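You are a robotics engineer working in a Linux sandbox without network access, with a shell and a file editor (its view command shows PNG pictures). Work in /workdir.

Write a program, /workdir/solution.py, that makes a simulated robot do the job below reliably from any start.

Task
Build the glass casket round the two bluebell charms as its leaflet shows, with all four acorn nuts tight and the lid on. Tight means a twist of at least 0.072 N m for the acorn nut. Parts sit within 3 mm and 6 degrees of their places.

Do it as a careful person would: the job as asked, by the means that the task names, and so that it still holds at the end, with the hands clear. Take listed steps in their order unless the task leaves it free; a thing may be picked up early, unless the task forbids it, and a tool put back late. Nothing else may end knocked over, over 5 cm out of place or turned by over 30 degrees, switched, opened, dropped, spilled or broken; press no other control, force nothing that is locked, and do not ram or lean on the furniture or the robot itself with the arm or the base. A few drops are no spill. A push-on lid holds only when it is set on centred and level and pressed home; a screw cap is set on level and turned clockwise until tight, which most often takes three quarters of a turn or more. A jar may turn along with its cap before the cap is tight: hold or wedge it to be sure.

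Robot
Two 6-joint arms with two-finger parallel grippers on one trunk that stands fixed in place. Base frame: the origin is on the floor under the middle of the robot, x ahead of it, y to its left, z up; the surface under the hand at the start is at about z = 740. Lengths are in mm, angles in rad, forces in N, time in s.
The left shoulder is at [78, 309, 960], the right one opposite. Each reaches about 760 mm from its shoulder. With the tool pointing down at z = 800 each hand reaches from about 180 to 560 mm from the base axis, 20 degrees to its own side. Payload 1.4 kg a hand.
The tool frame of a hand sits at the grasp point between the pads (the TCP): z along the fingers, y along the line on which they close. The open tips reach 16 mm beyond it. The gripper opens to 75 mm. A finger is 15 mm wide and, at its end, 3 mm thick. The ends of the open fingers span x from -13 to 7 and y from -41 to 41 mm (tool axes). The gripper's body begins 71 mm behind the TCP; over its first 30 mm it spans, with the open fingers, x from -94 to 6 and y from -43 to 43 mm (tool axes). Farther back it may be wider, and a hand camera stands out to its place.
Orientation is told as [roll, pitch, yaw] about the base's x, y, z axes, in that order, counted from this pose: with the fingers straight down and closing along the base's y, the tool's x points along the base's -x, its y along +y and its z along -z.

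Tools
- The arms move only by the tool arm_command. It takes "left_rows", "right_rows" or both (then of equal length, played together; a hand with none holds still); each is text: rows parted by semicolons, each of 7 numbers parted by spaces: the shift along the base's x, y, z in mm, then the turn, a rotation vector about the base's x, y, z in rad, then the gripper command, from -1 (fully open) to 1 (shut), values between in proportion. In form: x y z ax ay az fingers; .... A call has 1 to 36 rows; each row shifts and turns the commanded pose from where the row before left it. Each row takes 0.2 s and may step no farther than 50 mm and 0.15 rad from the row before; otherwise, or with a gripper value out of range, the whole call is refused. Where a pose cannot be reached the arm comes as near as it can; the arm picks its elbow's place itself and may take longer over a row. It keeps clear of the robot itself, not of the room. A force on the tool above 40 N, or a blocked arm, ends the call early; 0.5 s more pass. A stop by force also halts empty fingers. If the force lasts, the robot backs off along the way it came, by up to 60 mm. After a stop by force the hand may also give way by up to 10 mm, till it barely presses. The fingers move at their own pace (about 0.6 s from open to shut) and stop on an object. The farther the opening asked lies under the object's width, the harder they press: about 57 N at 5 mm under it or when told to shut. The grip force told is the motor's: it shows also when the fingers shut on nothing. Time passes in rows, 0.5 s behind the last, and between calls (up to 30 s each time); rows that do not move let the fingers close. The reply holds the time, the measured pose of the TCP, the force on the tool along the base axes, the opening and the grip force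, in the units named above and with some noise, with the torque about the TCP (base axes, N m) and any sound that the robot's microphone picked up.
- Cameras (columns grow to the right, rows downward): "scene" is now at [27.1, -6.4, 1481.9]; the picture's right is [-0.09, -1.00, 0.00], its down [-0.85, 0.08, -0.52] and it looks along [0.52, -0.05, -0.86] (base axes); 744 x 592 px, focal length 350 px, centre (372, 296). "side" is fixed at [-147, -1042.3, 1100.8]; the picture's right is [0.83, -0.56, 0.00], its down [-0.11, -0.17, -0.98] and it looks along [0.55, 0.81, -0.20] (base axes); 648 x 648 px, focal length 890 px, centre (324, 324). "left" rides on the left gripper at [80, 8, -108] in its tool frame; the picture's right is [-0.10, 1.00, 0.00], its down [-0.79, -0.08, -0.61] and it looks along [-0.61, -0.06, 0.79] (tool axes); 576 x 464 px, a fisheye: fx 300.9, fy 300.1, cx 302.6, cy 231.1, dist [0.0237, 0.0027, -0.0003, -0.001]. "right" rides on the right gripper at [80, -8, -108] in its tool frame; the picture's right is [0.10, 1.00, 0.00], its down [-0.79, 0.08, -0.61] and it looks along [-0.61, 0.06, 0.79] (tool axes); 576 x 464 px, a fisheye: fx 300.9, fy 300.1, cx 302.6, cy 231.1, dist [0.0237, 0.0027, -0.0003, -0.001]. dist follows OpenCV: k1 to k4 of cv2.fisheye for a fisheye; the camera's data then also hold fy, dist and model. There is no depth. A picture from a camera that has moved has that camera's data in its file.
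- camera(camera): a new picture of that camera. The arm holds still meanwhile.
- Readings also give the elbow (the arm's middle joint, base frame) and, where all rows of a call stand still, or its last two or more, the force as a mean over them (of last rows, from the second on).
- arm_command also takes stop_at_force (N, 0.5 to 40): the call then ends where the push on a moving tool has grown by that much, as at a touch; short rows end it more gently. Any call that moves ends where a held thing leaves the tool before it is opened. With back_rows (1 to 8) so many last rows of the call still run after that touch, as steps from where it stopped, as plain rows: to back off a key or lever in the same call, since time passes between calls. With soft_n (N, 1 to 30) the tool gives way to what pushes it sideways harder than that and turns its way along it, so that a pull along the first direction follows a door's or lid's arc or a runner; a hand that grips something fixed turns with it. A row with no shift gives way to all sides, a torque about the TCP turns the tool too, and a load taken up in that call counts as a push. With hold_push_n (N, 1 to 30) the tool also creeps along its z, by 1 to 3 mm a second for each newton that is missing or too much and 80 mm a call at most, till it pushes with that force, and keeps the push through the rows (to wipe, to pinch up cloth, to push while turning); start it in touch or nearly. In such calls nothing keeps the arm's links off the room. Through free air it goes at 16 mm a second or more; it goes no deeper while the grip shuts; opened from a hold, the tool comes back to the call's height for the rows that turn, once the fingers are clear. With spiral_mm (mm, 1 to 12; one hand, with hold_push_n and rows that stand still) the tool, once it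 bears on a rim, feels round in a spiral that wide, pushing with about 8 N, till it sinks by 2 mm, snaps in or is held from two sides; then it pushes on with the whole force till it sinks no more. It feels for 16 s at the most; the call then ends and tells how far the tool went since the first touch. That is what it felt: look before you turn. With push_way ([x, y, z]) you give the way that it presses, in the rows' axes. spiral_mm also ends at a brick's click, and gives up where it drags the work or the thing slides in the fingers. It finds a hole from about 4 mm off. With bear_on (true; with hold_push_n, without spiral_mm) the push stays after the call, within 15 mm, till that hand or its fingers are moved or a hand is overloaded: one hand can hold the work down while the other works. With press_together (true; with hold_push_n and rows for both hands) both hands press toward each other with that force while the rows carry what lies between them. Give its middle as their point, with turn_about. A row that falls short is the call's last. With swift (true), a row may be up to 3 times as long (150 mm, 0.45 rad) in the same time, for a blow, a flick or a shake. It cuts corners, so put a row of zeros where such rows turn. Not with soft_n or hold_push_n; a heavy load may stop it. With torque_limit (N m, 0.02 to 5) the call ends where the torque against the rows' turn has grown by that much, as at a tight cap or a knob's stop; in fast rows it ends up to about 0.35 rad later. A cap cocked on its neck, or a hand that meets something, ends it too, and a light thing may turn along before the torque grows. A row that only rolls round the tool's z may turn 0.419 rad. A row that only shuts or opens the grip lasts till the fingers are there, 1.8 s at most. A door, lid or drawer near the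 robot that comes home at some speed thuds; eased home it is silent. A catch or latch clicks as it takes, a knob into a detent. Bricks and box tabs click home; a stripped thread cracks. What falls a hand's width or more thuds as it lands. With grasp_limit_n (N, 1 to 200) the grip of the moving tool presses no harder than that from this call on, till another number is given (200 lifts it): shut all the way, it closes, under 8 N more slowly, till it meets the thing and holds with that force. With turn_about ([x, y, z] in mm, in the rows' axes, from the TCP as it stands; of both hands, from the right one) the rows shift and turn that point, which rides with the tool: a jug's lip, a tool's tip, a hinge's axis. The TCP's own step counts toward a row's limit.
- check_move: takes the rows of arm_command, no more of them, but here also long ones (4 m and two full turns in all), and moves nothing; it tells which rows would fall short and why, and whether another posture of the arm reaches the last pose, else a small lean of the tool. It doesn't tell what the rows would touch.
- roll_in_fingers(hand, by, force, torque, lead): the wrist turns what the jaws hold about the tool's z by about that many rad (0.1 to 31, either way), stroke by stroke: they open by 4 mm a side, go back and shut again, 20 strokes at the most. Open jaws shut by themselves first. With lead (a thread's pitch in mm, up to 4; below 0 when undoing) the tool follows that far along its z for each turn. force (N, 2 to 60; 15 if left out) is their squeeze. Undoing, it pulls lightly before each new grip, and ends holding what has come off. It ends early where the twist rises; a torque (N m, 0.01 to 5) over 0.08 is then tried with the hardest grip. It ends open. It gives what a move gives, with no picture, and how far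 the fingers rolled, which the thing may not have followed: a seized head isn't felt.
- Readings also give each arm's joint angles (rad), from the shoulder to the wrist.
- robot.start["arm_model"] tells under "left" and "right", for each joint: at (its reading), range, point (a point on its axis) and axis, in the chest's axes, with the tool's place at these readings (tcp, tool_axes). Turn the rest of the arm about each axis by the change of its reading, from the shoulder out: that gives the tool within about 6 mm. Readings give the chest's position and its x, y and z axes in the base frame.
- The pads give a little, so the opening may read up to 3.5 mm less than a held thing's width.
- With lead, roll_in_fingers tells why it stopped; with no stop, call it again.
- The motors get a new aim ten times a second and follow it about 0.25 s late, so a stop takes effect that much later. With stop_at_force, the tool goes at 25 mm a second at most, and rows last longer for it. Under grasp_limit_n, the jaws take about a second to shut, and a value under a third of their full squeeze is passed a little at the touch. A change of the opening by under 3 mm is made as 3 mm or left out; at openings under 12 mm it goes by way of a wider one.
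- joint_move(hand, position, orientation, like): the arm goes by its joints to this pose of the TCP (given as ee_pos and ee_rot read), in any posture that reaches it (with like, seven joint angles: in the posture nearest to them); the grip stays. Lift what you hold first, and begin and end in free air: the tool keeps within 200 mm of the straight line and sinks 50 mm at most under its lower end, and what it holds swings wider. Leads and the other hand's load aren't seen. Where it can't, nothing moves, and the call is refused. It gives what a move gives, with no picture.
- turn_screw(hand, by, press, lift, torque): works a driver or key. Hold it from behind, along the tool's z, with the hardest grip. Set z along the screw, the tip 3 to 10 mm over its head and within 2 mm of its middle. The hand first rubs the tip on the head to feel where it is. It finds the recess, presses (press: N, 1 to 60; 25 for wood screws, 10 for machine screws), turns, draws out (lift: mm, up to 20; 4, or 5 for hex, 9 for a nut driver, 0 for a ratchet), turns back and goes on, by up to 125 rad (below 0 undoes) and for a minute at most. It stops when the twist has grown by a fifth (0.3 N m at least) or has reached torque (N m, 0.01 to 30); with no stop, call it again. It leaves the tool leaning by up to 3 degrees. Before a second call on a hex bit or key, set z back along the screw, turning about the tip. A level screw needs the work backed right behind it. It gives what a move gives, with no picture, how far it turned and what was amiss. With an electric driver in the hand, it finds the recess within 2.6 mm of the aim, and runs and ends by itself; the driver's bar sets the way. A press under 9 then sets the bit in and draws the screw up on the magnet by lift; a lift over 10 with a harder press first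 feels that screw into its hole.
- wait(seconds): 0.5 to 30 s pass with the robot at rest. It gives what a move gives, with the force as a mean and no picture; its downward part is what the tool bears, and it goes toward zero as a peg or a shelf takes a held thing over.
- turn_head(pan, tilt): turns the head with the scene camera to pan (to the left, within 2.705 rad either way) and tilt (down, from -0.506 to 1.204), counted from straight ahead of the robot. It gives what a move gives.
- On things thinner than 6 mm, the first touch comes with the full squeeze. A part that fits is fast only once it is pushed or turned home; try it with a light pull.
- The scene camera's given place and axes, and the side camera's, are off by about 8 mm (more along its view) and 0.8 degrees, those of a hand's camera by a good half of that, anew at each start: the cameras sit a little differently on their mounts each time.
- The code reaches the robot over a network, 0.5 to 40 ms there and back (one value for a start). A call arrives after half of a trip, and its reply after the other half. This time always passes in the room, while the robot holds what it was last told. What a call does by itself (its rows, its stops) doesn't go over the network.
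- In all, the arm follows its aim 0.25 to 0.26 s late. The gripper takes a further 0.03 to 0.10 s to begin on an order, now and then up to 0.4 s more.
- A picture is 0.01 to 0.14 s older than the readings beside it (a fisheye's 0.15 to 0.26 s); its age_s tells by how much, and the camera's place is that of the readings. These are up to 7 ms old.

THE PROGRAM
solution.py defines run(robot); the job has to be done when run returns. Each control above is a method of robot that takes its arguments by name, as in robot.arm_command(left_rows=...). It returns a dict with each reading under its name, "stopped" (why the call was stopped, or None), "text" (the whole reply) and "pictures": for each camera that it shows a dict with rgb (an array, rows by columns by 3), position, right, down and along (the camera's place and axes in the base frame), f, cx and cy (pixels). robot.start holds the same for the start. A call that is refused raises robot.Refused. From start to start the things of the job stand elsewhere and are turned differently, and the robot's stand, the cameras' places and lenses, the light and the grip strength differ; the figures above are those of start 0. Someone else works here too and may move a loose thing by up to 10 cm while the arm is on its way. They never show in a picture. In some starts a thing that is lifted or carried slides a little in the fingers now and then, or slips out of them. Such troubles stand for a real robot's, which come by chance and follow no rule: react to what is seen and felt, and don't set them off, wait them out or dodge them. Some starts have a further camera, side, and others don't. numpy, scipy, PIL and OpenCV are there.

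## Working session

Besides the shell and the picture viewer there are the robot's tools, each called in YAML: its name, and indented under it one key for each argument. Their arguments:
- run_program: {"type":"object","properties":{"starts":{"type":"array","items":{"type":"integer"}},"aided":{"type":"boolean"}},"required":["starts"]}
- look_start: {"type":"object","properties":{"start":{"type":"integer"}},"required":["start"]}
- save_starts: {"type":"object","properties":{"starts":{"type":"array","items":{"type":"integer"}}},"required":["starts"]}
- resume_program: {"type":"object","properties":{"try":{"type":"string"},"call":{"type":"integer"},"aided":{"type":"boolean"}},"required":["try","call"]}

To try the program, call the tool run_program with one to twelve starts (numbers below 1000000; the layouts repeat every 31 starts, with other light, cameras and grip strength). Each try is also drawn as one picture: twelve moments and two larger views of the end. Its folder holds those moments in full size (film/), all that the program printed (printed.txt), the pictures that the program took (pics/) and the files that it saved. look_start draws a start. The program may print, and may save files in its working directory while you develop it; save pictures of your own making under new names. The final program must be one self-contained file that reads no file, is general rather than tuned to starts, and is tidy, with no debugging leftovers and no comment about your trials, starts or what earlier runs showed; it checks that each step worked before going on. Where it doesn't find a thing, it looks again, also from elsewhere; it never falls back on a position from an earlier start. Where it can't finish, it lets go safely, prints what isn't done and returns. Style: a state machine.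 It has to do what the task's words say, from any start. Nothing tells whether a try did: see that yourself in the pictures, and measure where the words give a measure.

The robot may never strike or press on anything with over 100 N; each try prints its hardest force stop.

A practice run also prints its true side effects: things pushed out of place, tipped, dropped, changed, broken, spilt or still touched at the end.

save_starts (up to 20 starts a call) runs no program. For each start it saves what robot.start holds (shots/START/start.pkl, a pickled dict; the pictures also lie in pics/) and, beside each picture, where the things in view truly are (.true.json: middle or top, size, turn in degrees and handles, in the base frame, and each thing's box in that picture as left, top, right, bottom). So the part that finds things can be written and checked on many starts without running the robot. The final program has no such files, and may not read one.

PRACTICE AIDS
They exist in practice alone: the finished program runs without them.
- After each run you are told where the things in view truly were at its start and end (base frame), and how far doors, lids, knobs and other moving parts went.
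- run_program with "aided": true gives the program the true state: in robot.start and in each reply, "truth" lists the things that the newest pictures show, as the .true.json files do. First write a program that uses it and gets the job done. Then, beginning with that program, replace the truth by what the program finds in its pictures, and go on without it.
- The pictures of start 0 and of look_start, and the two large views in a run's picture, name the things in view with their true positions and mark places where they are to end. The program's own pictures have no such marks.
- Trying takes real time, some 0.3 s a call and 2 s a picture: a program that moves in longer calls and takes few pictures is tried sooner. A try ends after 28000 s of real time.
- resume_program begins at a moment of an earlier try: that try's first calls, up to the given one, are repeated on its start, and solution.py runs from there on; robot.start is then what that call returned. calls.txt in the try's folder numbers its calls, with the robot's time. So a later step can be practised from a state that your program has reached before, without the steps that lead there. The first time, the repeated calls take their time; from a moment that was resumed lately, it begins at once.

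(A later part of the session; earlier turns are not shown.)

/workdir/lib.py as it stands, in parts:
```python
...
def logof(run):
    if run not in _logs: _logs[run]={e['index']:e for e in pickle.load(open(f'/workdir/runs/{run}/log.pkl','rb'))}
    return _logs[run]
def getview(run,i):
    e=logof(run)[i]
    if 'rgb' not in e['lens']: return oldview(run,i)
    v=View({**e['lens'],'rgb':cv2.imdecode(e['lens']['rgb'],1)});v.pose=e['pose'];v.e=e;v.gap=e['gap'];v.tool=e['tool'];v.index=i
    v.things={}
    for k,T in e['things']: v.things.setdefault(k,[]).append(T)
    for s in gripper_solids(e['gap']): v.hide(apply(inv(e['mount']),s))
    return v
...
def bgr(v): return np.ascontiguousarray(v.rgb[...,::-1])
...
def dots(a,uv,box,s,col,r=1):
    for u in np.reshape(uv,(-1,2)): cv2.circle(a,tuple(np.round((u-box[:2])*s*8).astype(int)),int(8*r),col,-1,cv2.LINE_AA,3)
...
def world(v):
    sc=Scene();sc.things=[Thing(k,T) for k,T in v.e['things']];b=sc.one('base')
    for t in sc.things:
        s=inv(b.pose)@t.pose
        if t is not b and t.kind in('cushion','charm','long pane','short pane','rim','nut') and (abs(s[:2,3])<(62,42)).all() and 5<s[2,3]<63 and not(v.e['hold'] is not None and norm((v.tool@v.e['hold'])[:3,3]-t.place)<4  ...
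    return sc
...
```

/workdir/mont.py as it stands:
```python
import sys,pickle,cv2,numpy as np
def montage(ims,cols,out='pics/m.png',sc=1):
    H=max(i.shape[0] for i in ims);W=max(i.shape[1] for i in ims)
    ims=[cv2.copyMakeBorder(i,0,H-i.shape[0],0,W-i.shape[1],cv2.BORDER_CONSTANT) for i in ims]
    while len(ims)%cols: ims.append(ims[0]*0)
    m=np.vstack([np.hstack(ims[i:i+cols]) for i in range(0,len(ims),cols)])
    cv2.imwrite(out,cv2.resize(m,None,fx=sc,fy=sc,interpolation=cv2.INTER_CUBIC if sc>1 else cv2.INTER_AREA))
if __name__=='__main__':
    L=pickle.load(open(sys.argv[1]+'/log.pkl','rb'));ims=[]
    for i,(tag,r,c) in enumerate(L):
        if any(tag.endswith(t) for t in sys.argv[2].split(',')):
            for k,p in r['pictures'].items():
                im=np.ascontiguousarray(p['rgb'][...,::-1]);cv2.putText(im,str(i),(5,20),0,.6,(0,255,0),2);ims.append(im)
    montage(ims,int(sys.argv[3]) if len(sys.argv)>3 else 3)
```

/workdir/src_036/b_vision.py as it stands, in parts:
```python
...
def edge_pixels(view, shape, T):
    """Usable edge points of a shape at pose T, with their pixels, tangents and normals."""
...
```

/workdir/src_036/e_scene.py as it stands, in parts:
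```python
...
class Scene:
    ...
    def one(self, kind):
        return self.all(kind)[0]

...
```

```bash
cd /workdir; cat src/k_builder.py dev/dbg.py dev/main.py lib.py
```

```text
# ---------------------------------------------------------------- the job

CUSHION_SEATS = [flat(0, 0, FLOOR, turn) for turn in HALVES]
SLOTS = {"long pane": [flat(0, y, FLOOR, 0) for y in (37, -37)], "short pane": [flat(x, 0, FLOOR, np.pi / 2) for x in (57, -57)]}
RIM_SEATS = [flat(0, 0, POST_TOP, turn) for turn in HALVES]
LID_SEATS = [flat(0, 0, POST_TOP - 2, turn) for turn in HALVES]
BAIL_TIP, PANE_FACE = 35.2, 35.5
FOOTPRINT = np.array(patch(65, 45, 4, 16))
SETBACKS_IN_A_ROW, SETBACKS_IN_ALL, IDLE_STEPS = 10, 45, 40


class Builder(Fastener):
    """The states. Each does one piece of the job, checks it, and names the state that follows."""

    def __init__(self, robot):
        super().__init__(robot)
        self.seated, self.nuts, self.tight = [], {}, set()
        self.lost, self.interrupted = [], None
        self.progress = self.setbacks = self.recent_setbacks = self.idle_steps = 0

    def step(self, state):
        try:
            following = getattr(self, state)()
        except (Trouble, self.robot.Refused) as trouble:
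            print("%s: %s" % (state, trouble))
            if isinstance(trouble, Lost) and trouble.thing not in self.lost:
                self.lost.append(trouble.thing)
            if state != "recover":
                self.interrupted = state
            self.setbacks, self.recent_setbacks = self.setbacks + 1, self.recent_setbacks + 1
            following = "recover"
        self.idle_steps += 1
        if len(self.seated) + len(self.tight) > self.progress:
            self.progress, self.recent_setbacks, self.idle_steps = len(self.seated) + len(self.tight), 0, 0
        stuck = self.recent_setbacks > SETBACKS_IN_A_ROW or self.setbacks > SETBACKS_IN_ALL or self.idle_steps > IDLE_STEPS
        return None if following is None or state == "give_up" else "give_up" if stuck else following

    def unseated(self, *kinds):
        return [thing for thing in self.scene.all(*kinds) if thing not in self.seated]

    def survey(self):
        self.take_stock()
        self.calibrate_arms()
        return "find_parts"

    def find_parts(self):
        if self.missing():
            self.search_table((self.scene.all("nut board") + [self.base])[0].place)
        return "place_base"

    def choose_site(self):
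        """A place for the casket where an upright hand reaches each stud, and the panes' and the rim's arms reach well."""
        loose, rack = self.scene.all("cushion", "lid", *SMALL), self.scene.one("rack")
        pane_arm, rim_arm = self.nearest_arm(rack.place), self.nearest_arm(self.scene.one("rim").place)
        sites, marks = [], np.c_[np.vstack([STUDS, (0, 37), (0, -37), (57, 0), (-57, 0)]), np.zeros(8)]
        for x, y, yaw in itertools.product(range(280, 471, 10), range(-160, 161, 10), np.arange(12) * np.pi / 12):
            T = flat(x, y, TABLE, yaw)
            points = apply(T, marks)[:, :2]
            studs = np.min([norm(points[:4] - shoulder(side)[:2], axis=1) for side in (1, -1)], axis=0)
            slots = norm(points[4:] - shoulder(pane_arm.side)[:2], axis=1)
            over = np.r_[studs - 415, (slots - 450) * 0.6, (rim_arm.distance((x, y)) - 470) * 0.6, 285 - points[:4, 0]]
            if studs.max() < 462:
                sites.append(((np.maximum(over, 0) ** 2).sum() / 150, T))
        chosen, least = None, np.inf
        for cost, T in sorted(sites, key=lambda site: site[0]):
            if cost >= least:
                break
            points = apply(T, FOOTPRINT)
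            edge = self.scene.inside(points).min()
            room = self.scene.clearance(points, [self.base, *loose], table=False)
            if min(edge, room) > 4:
                cost += max(20 - edge, 0) / 2 + max(25 - room, 0) / 3 + max(60 - rack.distance(points).min(), 0) / 6
                cost += sum(4 for thing in loose if thing.distance(points).min() < 20)
                chosen, least = (T, cost) if cost < least else (chosen, least)
        if chosen is None:
            raise Trouble("no room to build the casket")
        say('site', show(chosen), least)
        return Thing("base", chosen)

    def place_base(self):
        self.site = self.site or self.choose_site()
        miss = between(self.base.pose, self.site.pose)
        if norm(miss[:2]) < 10 and abs(wrap(miss[5], np.pi)) < 0.12:
            self.site = None
            return "fit_cushion"
        points = apply(self.site.pose, FOOTPRINT)
        in_the_way = [thing for thing in self.scene.all("cushion", "lid", *SMALL) if thing.distance(points).min() < 20]
        if in_the_way:
            self.put_aside(in_the_way[0])
            return "place_base"
        chosen = plan(self, self.base, [(self.site.pose @ pose(rz(turn)), 0) for turn in HALVES])
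        if chosen is None:
            self.free(self.base)
            return "place_base"
        self.shift_to(self.base, chosen)
        self.look_again(chosen.arm, self.base)
        return "place_base"

    def seat_of(self, chosen):
        return inv(self.base.pose) @ chosen.target

    def leave(self, arm, seat, opening, within):
        """Lets go of a part in the casket. It counts as seated if it is seen within those bounds (mm across, mm up, tilt, turn)."""
        thing = arm.held
        release(arm, opening, 50)
        self.base.parts[thing] = seat
        self.base.put(self.base.pose)
        found = self.inspect(arm, thing)
        miss = between(seat, found)
        bounds = np.minimum(np.array(within) * (1 + 0.2 * thing.misses), (2.8, 2.8, 5.5, 5.5))
        fits = (np.array([norm(miss[:2]), abs(miss[2]), norm(miss[3:5]) / DEG, abs(miss[5]) / DEG]) < bounds).all()
        if thing.kind == "charm":
            fits &= abs(apply(found, (BAIL_TIP, 0, 0))[1]) < PANE_FACE + 0.5 + 0.3 * thing.misses
        if not fits or thing.kind in ("cushion", "charm"):
            self.base.parts[thing] = found
            self.base.put(self.base.pose)
        if not fits:
            thing.misses += 1
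            raise Trouble("the %s is not in its place" % thing.kind)
        self.seated.append(thing)

    def fit_cushion(self):
        for cushion in self.unseated("cushion"):
            chosen = self.plan_for(cushion, CUSHION_SEATS)
            seat, arm = self.seat_of(chosen), self.fetch(cushion, chosen)
            self.line_up(arm, seat, 3.5, 0.6)
            self.leave(arm, seat, 66, (1.8, 1.5, 2, 2.5))
        return "fit_charms"

    def charm_seats(self):
        """The free recesses. Both bails point the same way across the casket, and keep clear of the panes."""
        cushion, seats = self.base.parts[self.scene.one("cushion")], []
        for x, y, _ in apply(cushion, [(RECESS, 0, 0), (-RECESS, 0, 0)]):
            seats += [flat(x, np.clip(-0.8 * way, y - 0.6, y + 0.6), FLOOR + RECESS_FLOOR, way * np.pi / 2)
                      for way in (1, -1) if way * cushion[1, 3] < 0.6]
        for taken in (self.base.parts[charm] for charm in self.scene.all("charm") if charm in self.seated):
            seats = [seat for seat in seats if seat[0, 3] * taken[0, 3] < 0 < seat[1, 0] * taken[1, 0]]
        return seats

    def fit_charms(self):
        charms = self.unseated("charm")
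        if not charms:
            return "fit_panes"
        charm = min(charms, key=lambda charm: (charm not in self.base.parts, pick_cost(self, charm)))
        chosen = self.plan_for(charm, self.charm_seats(), 21 * DEG)
        seat, arm = self.seat_of(chosen), self.fetch(charm, chosen)
        self.line_up(arm, seat, 3.8, 0.6)
        self.leave(arm, seat, 40, (2, 1.6, 3.5, 4))
        return "fit_charms"

    def fit_panes(self):
        rack, panes = self.scene.one("rack"), self.unseated(*SLOTS)
        if not panes:
            return "return_rack"
        taken = [self.base.parts[pane][:3, 3] for pane in self.scene.all(*SLOTS) if pane in self.seated]
        plans = [(plan(self, pane, [(self.base.pose @ slot @ pose(rz(turn)), 0) for slot in SLOTS[pane.kind] for turn in HALVES
                                    if all(norm(slot[:3, 3] - place) > 5 for place in taken)]), pane)
                 for pane in [pane for pane in panes if pane in self.base.parts] or panes]
        chosen, pane = min(plans, key=lambda entry: np.inf if entry[0] is None else entry[0].cost)
        if chosen is None or chosen.cost > 30 and pane in rack.parts:
            sliding = self.plan_rack() if pane in rack.parts else None
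            if sliding is not None or chosen is None:
                self.slide_rack(sliding)
                return "fit_panes"
        seat, arm = self.seat_of(chosen), self.fetch(pane, chosen)
        self.insert(arm, seat, POST_TOP - FLOOR, 0.5)
        self.leave(arm, seat, 12, (2.4, 2, 4, 4))
        return "fit_panes"

    def return_rack(self):
        if self.rack_home is None:
            return "gather_nuts"
        away = between(self.rack_home, self.scene.one("rack").pose)
        chosen = self.plan_rack_home() if norm(away[:2]) > 38 or abs(away[5]) > 22 * DEG else None
        if chosen is None:
            return "gather_nuts"
        self.slide_rack(chosen)
        return "return_rack"

    def gather_nuts(self):
        """Brings far nuts near while the rim is still there to rake with."""
        for nut in self.unseated("nut") if self.unseated("rim") else ():
            if pick_cost(self, nut) > 12:
                if not nut.studied:
                    self.study(nut)
                chosen = self.uprighting(nut, self.arms) or plan(self, nut, self.resting_poses(nut))
                if chosen is None or chosen.cost > 40:
                    self.free(nut)
                else:
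                    self.shift_to(nut, chosen)
                    self.study(nut)
                return "gather_nuts"
        return "fit_rim"

    def fit_rim(self):
        for rim in self.unseated("rim"):
            chosen = self.plan_for(rim, RIM_SEATS)
            seat, arm = self.seat_of(chosen), self.fetch(rim, chosen)
            self.insert(arm, seat, STUD_TOP - POST_TOP, 0.6)
            self.leave(arm, seat, 24, (2, 1.8, 2, 2))
        return "fit_nuts"

    def fit_nuts(self):
        for k, nut in self.nuts.items():
            self.run_down(nut, STUDS[k])
        free = [k for k in range(4) if k not in self.nuts]
        if not free:
            return "tighten_nuts"
        k, nut = min(itertools.product(free, self.unseated("nut")),
                     key=lambda pair: self.stud_arm(STUDS[pair[0]]).distance(pair[1].middle))
        self.start_nut(self.fetch(nut, self.plan_nut(nut, STUDS[k])), STUDS[k])
        self.nuts[k] = nut
        self.seated.append(nut)
        return "fit_nuts"

    def tighten_nuts(self):
        for k in (0, 2, 1, 3):
            if self.nuts[k] not in self.tight:
                self.tighten(self.nuts[k], STUDS[k])
                self.tight.add(self.nuts[k])
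        return "fit_lid"

    def fit_lid(self):
        for lid in self.unseated("lid"):
            chosen = self.plan_for(lid, LID_SEATS)
            seat, arm = self.seat_of(chosen), self.fetch(lid, chosen)
            self.insert(arm, seat, 6, 0.6, 22)
            self.leave(arm, seat, 34, (2, 1.8, 2, 2.5))
        return "finish"

    def finish(self):
        for arm in self.arms:
            arm.grip = -1.0
            arm.park()
        return None

    def clear_hands(self):
        for arm in self.arms:
            if arm.busy or arm.room(arm.pose) < 10:
                if arm.held is None and arm.gap > 3:
                    arm.open_to(max(arm.gap, 26))
                arm.rise(40)
            arm.busy = False
        for arm in self.arms:
            if arm.held is not None:
                self.put_back(arm)

    def forget(self, thing):
        """Takes a charm or nut out of the scene, to be sought anew."""
        self.scene.things.remove(thing)
        self.base.parts.pop(thing, None)
        self.nuts = {k: nut for k, nut in self.nuts.items() if nut is not thing}
        self.seated = [other for other in self.seated if other is not thing]

    def find_pane(self, pane):
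        """Looks whether a pane has dropped into one of the casket's slots or back into its groove."""
        rack = self.scene.one("rack")
        for holder, seats in ((self.base, SLOTS[pane.kind]), (rack, [rack.parts.get(pane, pane.groove)])):
            holder.parts.pop(pane, None)
            for seat in seats:
                if all(norm((seat - other)[:3, 3]) > 5 for other in holder.parts.values()):
                    T = holder.pose @ seat
                    view = self.look_at(T[:3, 3] + 25 * UP, wrap(heading(T) + np.pi / 2 - self.nearest_arm(T[:3, 3]).azimuth(T[:3, 3]), np.pi), 70)
                    sight(self, view, holder)
                    fit = best(refine([view], pane.shape, holder.pose @ seat @ shift(x), (6, 0.5, 0.5, 0.05, 0.005, 0.005), axes=T[:3, :3])
                               for x in (range(-18, 19, 6) if holder is rack else [0]))
                    say('   pane', holder.kind, fit.score, dif(T, fit.pose))
                    if fit.score > 0.4:
                        holder.parts[pane] = inv(holder.pose) @ fit.pose
                        return holder.put(holder.pose)
        raise Lost(pane, "is not found")

    def recover(self):
        """Gets the hands free and clear, and finds again what was lost."""
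        self.clear_hands()
        near = self.base.place
        while self.lost:
            thing = self.lost[-1]
            if thing.kind in SMALL and thing in self.scene.things:
                self.forget(thing)
                near = thing.middle
            elif thing.kind in PANES:
                self.find_pane(thing)
            elif thing.kind in LARGE:
                self.base.parts.pop(thing, None)
                self.find_again(thing)
            self.lost.pop()
        if self.interrupted != "survey" and self.missing():
            self.search_table(near, self.interrupted != "find_parts")
        return "fit_nuts" if self.interrupted == "tighten_nuts" else self.interrupted

    def give_up(self):
        lacking = [thing.kind for thing in self.unseated("cushion", "charm", *SLOTS, "rim", "nut", "lid")] + self.missing()
        print("Not done. Not in place: %s. Nuts tight: %d of 4." % (", ".join(lacking) or "nothing", len(self.tight)))
        self.clear_hands()
        return self.finish()


def run(robot):
    builder, state = Builder(robot), "survey"
    while state is not None:
        state = builder.step(state)
import pickle, time, traceback, io, base64, zlib
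np.set_printoptions(precision=2, suppress=True, linewidth=170)
LOG=[]
CALLS=[0]
def say(*a): print('[%d]'%CALLS[0],*[np.round(x,2) if isinstance(x,(float,np.floating)) else x for x in a])
def show(T): return '(%.1f %.1f %.1f yaw %.1f slant %.1f)'%(*T[:3,3],heading(T)/DEG,slant(T)/DEG)
def dif(A,B):
    e=between(A,B);return '(%.2f %.2f %.2f | %.2f %.2f %.2f)'%(*e[:3],*e[3:]/DEG)
class Spy:
    def __init__(s,r): s.r=r; s.start=r.start; s.Refused=r.Refused; s.last_truth=None; s.see(r.start)
    def see(s,rep):
        if rep.get('truth'): s.last_truth=rep['truth']
    def __getattr__(s,n):
        def f(**k):
            CALLS[0]+=1
            rep=getattr(s.r,n)(**k); s.see(rep)
            if rep.get('stopped'): say('STOP',n,rep['stopped'])
            if 'sound' in rep.get('text','') or 'hear' in rep.get('text',''): say('SOUND',[l for l in rep['text'].split('\n') if 'sound' in l or 'hear' in l])
            return rep
        return f
_look=Arm.look
def look(self,*a,**k):
    v=_look(self,*a,**k); v.index=CALLS[0]
    LOG.append(dict(index=v.index,arm=self.name,q=v.q,slack=v.slack,gap=v.gap,pose=v.pose,tool=self.pose,mount=self.mount,errors=self.errors.copy(),lens={k:x for k,x in v.picture.items()},
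        things=[(t.kind,t.pose.copy()) for t in self.scene.things],hold=self.hold,truth=self.rig.robot.last_truth))
    LOG[-1]['lens']['rgb']=cv2.imencode('.png',v.rgb)[1]
    return v
Arm.look=look
def dump(): pickle.dump(LOG,open('log.pkl','wb'))
class _P(pickle.Pickler):
    def persistent_id(s,o):
        if isinstance(o,type) and globals().get(o.__name__) is o: return o.__name__
        if isinstance(o,Spy): return '!robot'
        if isinstance(o,View): return ('!view',{k:v for k,v in o.picture.items() if k!='rgb'},cv2.imencode('.png',o.hidden)[1].tobytes())
def checkpoint(name,obj):
    f=io.BytesIO();_P(f).dump((CALLS[0],obj));open('ck_%s.pkl'%name,'wb').write(f.getvalue());say('CHECKPOINT',name)
def blank(lens,h):
    h=cv2.imdecode(np.frombuffer(h,np.uint8),0);v=View({**lens,'rgb':np.zeros(h.shape+(3,),np.uint8)});v.hidden=h;return v
def restore(robot,data=None):
    class U(pickle.Unpickler):
        def persistent_load(s,i): return robot if i=='!robot' else None if i=='!none' else blank(*i[1:]) if type(i) is tuple else globals()[i]
    CALLS[0],obj=U(io.BytesIO(data or zlib.decompress(base64.b64decode(RESUME[min(RESUME,key=lambda t:abs(t-robot.start['time']))])))).load();return obj
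def truth_of(robot,name): return [t for t in robot.last_truth if t['name']==name]
def truth_survey(rig):
    robot=rig.robot;sc=rig.scene
    for a in rig.arms: a.swing([hand_pose((230,470*a.side,970),.7*a.side)]);a.parked=True
    rig.call('turn_head',pan=0,tilt=.95);robot.camera(camera='scene')
    for n,k,z in(('casket base','base',740),('casket rim','rim',757),('casket lid','lid',740),('velvet cushion','cushion',740),('casket rim','rim board',740),('acorn board','nut board',740)):
        for t in truth_of(robot,n): sc.add(k,flat(*t['centre'][:2],z,(t['yaw']+90*(k=='nut board'))*DEG))
    ps=sorted(truth_of(robot,'long pane')+truth_of(robot,'short pane'),key=lambda t:t['centre'][0])
    c=np.mean([t['centre'] for t in ps],0);R=sc.add('rack',flat(*c[:2],740,ps[0]['yaw']*DEG))
    for k,t in enumerate(ps): R.parts[sc.add(t['name'],R.pose@shift(0,(k-1.5)*48,8))]=shift(0,(k-1.5)*48,8)
    for t in truth_of(robot,'bluebell charm'):
        T=flat(*t['centre'][:2],t['centre'][2]-6,t['yaw']*DEG+np.pi/2);sc.add('charm',T)
    for t in truth_of(robot,'acorn nut'):
        sc.add('nut',shift(*t['centre'])@pose(rz(t['yaw']*DEG)@rx(t['tilt']*DEG))@shift(z=-9))
def guarded(f):
    def run(robot):
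        t0=time.time()
        try: f(Spy(robot))
        except Exception: print(traceback.format_exc()[-600:])
        finally: dump();say('real time',time.time()-t0)
    return run
MOVES=[]
_send=Arm.send
def send(self,aims,hold=2,**o):
    q0=self.q;r=_send(self,aims,hold,**o)
    MOVES.append(dict(call=CALLS[0],arm=self.name,known=self.aim_known,q0=q0,q=self.q,qa=inverse(self.side,self.aim)[0],n=len(aims),hold=hold,force=self.force,pose=self.pose,gap=self.gap,opt=o));return r
Arm.send=send
_dump=dump
def dump(): _dump();pickle.dump(MOVES,open('moves.pkl','wb'))
_sight=sight
def sight(rig,view,thing,*a,**k):
    old=thing.pose;an=thing.anchor;r=_sight(rig,view,thing,*a,**k)
    if not QUIET or not r: say('sight',view.arm.name,thing.kind,r,dif(old,thing.pose),an,thing.anchor)
    return r
QUIET=False
_say=say
DETAIL=[]
def say(*a):
    line='[%d] '%CALLS[0]+' '.join(str(np.round(x,2) if isinstance(x,(float,np.floating)) else x) for x in a)
    DETAIL.append(line)
    if not QUIET: print(line)
def tell(*a): say(*a);QUIET and print(DETAIL[-1])
_dump2=dump
def dump(): _dump2();open('detail.txt','w').write('\n'.join(DETAIL)+'\n')
def sight(rig,view,thing,*a,**k):
    old=thing.pose;an=thing.anchor;r=_sight(rig,view,thing,*a,**k);say('sight',view.arm.name,thing.kind,r,dif(old,thing.pose),an,thing.anchor);return r
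STOP_AT=globals().get('STOP_AT');START_AT=globals().get('START_AT')
_print=print
def print(*a):
    if a and not str(a[0]).startswith('['): tell(*a)
    else: _print(*a)
@guarded
def run(robot):
    if robot.start['time']>0: w,state=restore(robot);state=START_AT or state;w.setbacks=0
    else: w,state=Builder(robot),'survey';pickle.dump(robot.last_truth,open('truth0.pkl','wb'))
    t0=time.time()
    while state is not None and state!=STOP_AT:
        say('STATE',state,round(time.time()-t0),getattr(w,'reply',{}).get('time'))
        state=w.step(state)
        checkpoint('%04d_%s'%(CALLS[0],state),(w,state))
        if w.setbacks>MAXSET: break
    tell('END',state,'setbacks',w.setbacks,'tight',len(w.tight),'seated',len(w.seated))
import glob,pickle,json,sys,os,time
for f in sorted(glob.glob('/workdir/src/*.py')): exec(compile(open(f).read(),f,'exec'))
np.set_printoptions(precision=2,suppress=True,linewidth=170)
from mont import montage
def show(T): return '(%.1f %.1f %.1f yaw %.1f slant %.1f)'%(*T[:3,3],heading(T)/DEG,slant(T)/DEG)
_logs={}
def logof(run):
    if run not in _logs: _logs[run]={e['index']:e for e in pickle.load(open(f'/workdir/runs/{run}/log.pkl','rb'))}
    return _logs[run]
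def getview(run,i):
    e=logof(run)[i]
    if 'rgb' not in e['lens']: return oldview(run,i)
    v=View({**e['lens'],'rgb':cv2.imdecode(e['lens']['rgb'],1)});v.pose=e['pose'];v.e=e;v.gap=e['gap'];v.tool=e['tool'];v.index=i
    v.things={}
    for k,T in e['things']: v.things.setdefault(k,[]).append(T)
    for s in gripper_solids(e['gap']): v.hide(apply(inv(e['mount']),s))
    return v
def dif(A,B):
    e=between(A,B);return '(%.2f %.2f %.2f | %.2f %.2f %.2f)'%(*e[:3],*e[3:]/DEG)
def bgr(v): return np.ascontiguousarray(v.rgb[...,::-1])
def sheet(run,idx,cols=3,sc=1):
    ims=[]
    for i in idx or logof(run):
        a=bgr(getview(run,i));cv2.putText(a,str(i),(5,22),0,.7,(0,0,255),2);ims.append(a)
    montage(ims,cols,sc=sc)
def picfile(run,i):
    calls=[l.split() for l in open(f'/workdir/runs/{run}/calls.txt')];cams=[int(c[0]) for c in calls if 'camera' in c]
    fs=sorted([f for f in glob.glob(f'/workdir/runs/{run}/pics/*.png') if int(os.path.basename(f).split('_')[0])>0],key=lambda f:int(os.path.basename(f).split('_')[0]))
    if len(fs)==len(cams): return fs[cams.index(i)]
    p=logof(run)[i]['lens']['position']
    return min(fs,key=lambda f:norm(np.array(json.load(open(f[:-4]+'.json')).get('position',(0,0,0)))-p))
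def oldview(run,i):
    e=logof(run)[i];f=picfile(run,i)
    v=View({**e['lens'],'rgb':np.ascontiguousarray(cv2.imread(f)[...,::-1])});v.pose=e['pose'];v.e=e
    if 'mount' in e:
        v.gap=e['gap']
        for s in gripper_solids(e['gap']): v.hide(apply(inv(e['mount']),s))
    return v
def zoom(v,box,s,gain=1.3):
    x0,y0,x1,y1=box
    a=cv2.warpAffine(np.ascontiguousarray(v.rgb[...,::-1]),np.array([[1/s,0,x0],[0,1/s,y0]]),(int((x1-x0)*s),int((y1-y0)*s)),flags=cv2.INTER_CUBIC|cv2.WARP_INVERSE_MAP)
    return (255*(a/255.)**(1/gain)).astype(np.uint8)
def dots(a,uv,box,s,col,r=1):
    for u in np.reshape(uv,(-1,2)): cv2.circle(a,tuple(np.round((u-box[:2])*s*8).astype(int)),int(8*r),col,-1,cv2.LINE_AA,3)
def draw(v,shape,T,s=None,box=None,gain=1.3,W=750):
    P,uv,t,n=edge_pixels(v,shape,T);off,st=nearest_edges(v,uv,t,n,2,1)
    box=np.array((*(uv.min(0)-10),*(uv.max(0)+10)) if box is None else box,float)
    s=s or W/max(box[2]-box[0],(box[3]-box[1])*1.3)
    a=zoom(v,box,s,gain);ok=(abs(off)<.7)&(st>0);dots(a,uv[ok],box,s,(0,255,0));dots(a,uv[~ok],box,s,(0,0,255));return a
def moves(run,lo=0,hi=1e9):
    for m in pickle.load(open(f'/workdir/runs/{run}/moves.pkl','rb')):
        if lo<=m['call']<=hi:
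            s=1 if m['arm']=='left' else -1
            a=forward(s,m['qa']);r=forward(s,m['q'])
            print(m['call'],m['arm'][0],'K' if m['known'] else '?',m['n'],m['hold'],np.round(m['pose'][:3,3],1),'lag',np.round(r[:3,3]-a[:3,3],1),'F',m['force'],m['gap'],m['opt'] or '')
def load(path):
    G=globals()
    class U(pickle.Unpickler):
        def persistent_load(s,i): return None if i in('!robot','!none') or type(i) is tuple else G[i]
    return U(open('/workdir/runs/'+path,'rb')).load()[1]
def plot(sc,extra=(),s=1.0,pts=()):
    a=np.full((int(800*s),int(1300*s),3),255,np.uint8)
    px=lambda P:np.round(np.c_[(550-P[:,1])*s,(900-P[:,0])*s]).astype(np.int32)
    if sc.outline is not None: cv2.polylines(a,[px(np.array(sc.outline))],True,(255,120,0),1)
    for side in(1,-1):
        for r in(460,525,680): cv2.circle(a,tuple(px(shoulder(side)[None])[0].tolist()),int(r*s),(220,220,220),1)
    for t in list(sc.things)+list(extra):
        for lo,hi in t.solids: cv2.polylines(a,[cv2.convexHull(px(apply(t.pose,box_corners(lo,hi))))],True,(0,0,255) if t in extra else (0,0,0) if t.kind in SOLIDS else (0,150,0),1)
    for p in pts: cv2.circle(a,tuple(px(np.array(p)[None])[0].tolist()),3,(255,0,255),-1)
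    return a
def world(v):
    sc=Scene();sc.things=[Thing(k,T) for k,T in v.e['things']];b=sc.one('base')
    for t in sc.things:
        s=inv(b.pose)@t.pose
        if t is not b and t.kind in('cushion','charm','long pane','short pane','rim','nut') and (abs(s[:2,3])<(62,42)).all() and 5<s[2,3]<63 and not(v.e['hold'] is not None and norm((v.tool@v.e['hold'])[:3,3]-t.place)<4 and v.gap<60): b.parts[t]=s
    return sc
def heldthing(v,sc): return min(sc.things,key=lambda t:norm((v.tool@v.e['hold'])[:3,3]-t.place))
```

```bash
cd /workdir; cat t6.py; ls runs | tail -15; for s in 62 65 73; do echo == $s; grep -v "^\[[0-9]*\]  \|sight.*True\|CHECKPOINT\|take\|STATE" runs/036_start$s/detail.txt | cut -c1-170 | tail -22; done
```

```text
from lib import *
ims=[]
for r,i in((73,592),(73,660),(75,547),(75,610)):
    run=f'036_start{r}';i=max(k for k in logof(run) if k<=i);v=getview(run,i);sc=world(v);b=sc.one('base');h=heldthing(v,sc)
    c=v.without(h.corners());print(r,i,v.e['arm'],v.e['q'],v.e['errors'][:6]/DEG)
    for sp in(FREE,(20,20,2,.015,.015,.15),RESTING):
        f=search(c,b.shape,b.pose,12,spread=sp);print('  ',round(f.score,2),f.count,dif(b.pose,f.pose))
        if sp is FREE: g=f
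    if i in(592,547): ims+=[draw(c,b.shape,g.pose,W=700),draw(c,b.shape,f.pose,W=700)]
montage(ims,2)
033_start0
034_start8
035_start6
036_start62
036_start64
036_start65
036_start66
036_start67
036_start68
036_start69
036_start70
036_start71
036_start73
036_start75
036_start76
== 62
[1905] sight left base False (0.00 0.00 0.00 | 0.00 0.00 0.00) None None
[1905] sight left base False (0.00 0.00 0.00 | 0.00 0.00 0.00) None None
[1910] sight left base False (0.00 0.00 0.00 | 0.00 0.00 0.00) None None
[1910] sight left base False (0.00 0.00 0.00 | 0.00 0.00 0.00) None None
[1915] sight left base False (0.00 0.00 0.00 | 0.00 0.00 0.00) None None
[1915] sight left base False (0.00 0.00 0.00 | 0.00 0.00 0.00) None None
[1917] sight left base False (0.00 0.00 0.00 | 0.00 0.00 0.00) None None
[1917] sight left base False (0.00 0.00 0.00 | 0.00 0.00 0.00) None None
[1917] fit_lid: the base is not where it was
[1922] sight left base False (0.00 0.00 0.00 | 0.00 0.00 0.00) None None
[1922] sight left base False (0.00 0.00 0.00 | 0.00 0.00 0.00) None None
[1927] sight left base False (0.00 0.00 0.00 | 0.00 0.00 0.00) None None
[1927] sight left base False (0.00 0.00 0.00 | 0.00 0.00 0.00) None None
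[1932] sight left base False (0.00 0.00 0.00 | 0.00 0.00 0.00) None None
[1932] sight left base False (0.00 0.00 0.00 | 0.00 0.00 0.00) None None
[1934] sight left base False (0.00 0.00 0.00 | 0.00 0.00 0.00) None None
[1934] fit_lid: the lid is not where it was
[1939] sight left lid False (0.00 0.00 0.00 | 0.00 0.00 0.00) None None
[1939] sight left lid False (0.00 0.00 0.00 | 0.00 0.00 0.00) None None
[1950] sight right base False (0.00 0.00 0.00 | 0.00 0.00 0.00) None None
[1950] fit_lid: the base is not where it was
[1950] END recover setbacks 8 tight 4 seated 12
== 65
[6] leaflet 0.89
[6] leaflet 0.75
[6] bead board 0.78
[46] overview 0 [('charm', array([ 722., -238.])), ('charm', array([ 671., -372.])), ('nut', array([ 425., -244.])), ('nut', array([ 532., -199.])), ('nut', array([ 359.,
[72] site (370.0 10.0 740.0 yaw 90.0 slant 0.0) 10.02
[128] STOP arm_command stopped in row 17 (left hand): the held thing left the tool; the commanded pose is now the measured one
[128] place_base: the base slipped out of the fingers
[346] fit_panes: the long pane is not in its place
[618] STOP arm_command stopped in row 2 (right hand): the force on the tool passed its limit at 42 N (the readings are from after the stop); the commanded pose is now the
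[1856] sight right base False (0.00 0.00 0.00 | 0.00 0.00 0.00) 77 77
[1856] fit_lid: the base is not where it was
[1887] sight right base False (0.00 0.00 0.00 | 0.00 0.00 0.00) 77 77
[1887] fit_lid: the base is not where it was
[1916] sight right base False (0.00 0.00 0.00 | 0.00 0.00 0.00) 77 77
[1916] fit_lid: the base is not where it was
[1947] sight right base False (0.00 0.00 0.00 | 0.00 0.00 0.00) 77 77
[1947] fit_lid: the base is not where it was
[1978] sight right base False (0.00 0.00 0.00 | 0.00 0.00 0.00) 77 77
[1978] fit_lid: the base is not where it was
[2010] sight right base False (0.00 0.00 0.00 | 0.00 0.00 0.00) 77 77
[2010] fit_lid: the base is not where it was
[2010] END recover setbacks 8 tight 4 seated 12
== 73
[6] leaflet 0.79
[6] bead board 0.73
[14] sight left cushion False (0.00 0.00 0.00 | 0.00 0.00 0.00) None None
[46] overview 0 [('charm', array([ 580., -327.])), ('charm', array([336., -78.])), ('nut', array([ 375., -173.])), ('nut', array([ 711., -212.])), ('nut', array([ 705., -
[72] site (370.0 30.0 740.0 yaw 90.0 slant 0.0) 13.26
[592] sight right base False (0.00 0.00 0.00 | 0.00 0.00 0.00) 21 21
[592] fit_nuts: the base is not where it was
[629] fit_nuts: the nut has swung too far in the fingers
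[660] sight right base False (0.00 0.00 0.00 | 0.00 0.00 0.00) 22 22
[660] fit_nuts: the base is not where it was
[2002] sight right base False (0.00 0.00 0.00 | 0.00 0.00 0.00) 91 91
[2002] fit_lid: the base is not where it was
[2030] sight right base False (0.00 0.00 0.00 | 0.00 0.00 0.00) 91 91
[2030] fit_lid: the base is not where it was
[2062] sight right base False (0.00 0.00 0.00 | 0.00 0.00 0.00) 91 91
[2062] fit_lid: the base is not where it was
[2130] STOP arm_command stopped in row 1 (right hand): the force on the tool passed its limit at 40 N (the readings are from after the stop); the commanded pose is now th
[2136] sight right base False (0.00 0.00 0.00 | 0.00 0.00 0.00) 95 95
[2136] fit_lid: the lid is not in its place
[2171] sight left base False (0.00 0.00 0.00 | 0.00 0.00 0.00) 97 97
[2171] fit_lid: the base is not where it was
[2171] END recover setbacks 8 tight 4 seated 12
```

```bash
cd /workdir; export OMP_NUM_THREADS=1; cat > t7.py <<'E'
from lib import *
ims=[]
for r,i in((62,1798),(65,1856),(73,2002),(70,439),(62,1905),(73,2136)):
    run=f'036_start{r}';i=max(k for k in logof(run) if k<=i);v=getview(run,i);sc=world(v);b=sc.one('base')
    a=bgr(v);uv=edge_pixels(v,b.shape,b.pose)[1];dots(a,uv,np.array([0,0,576,464]),1,(0,0,255));cv2.putText(a,f'{r} {i}',(5,22),0,.7,(0,0,255),2);ims.append(a)
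montage(ims,3)
E
python3 t7.py
```

```text
(no output)
```

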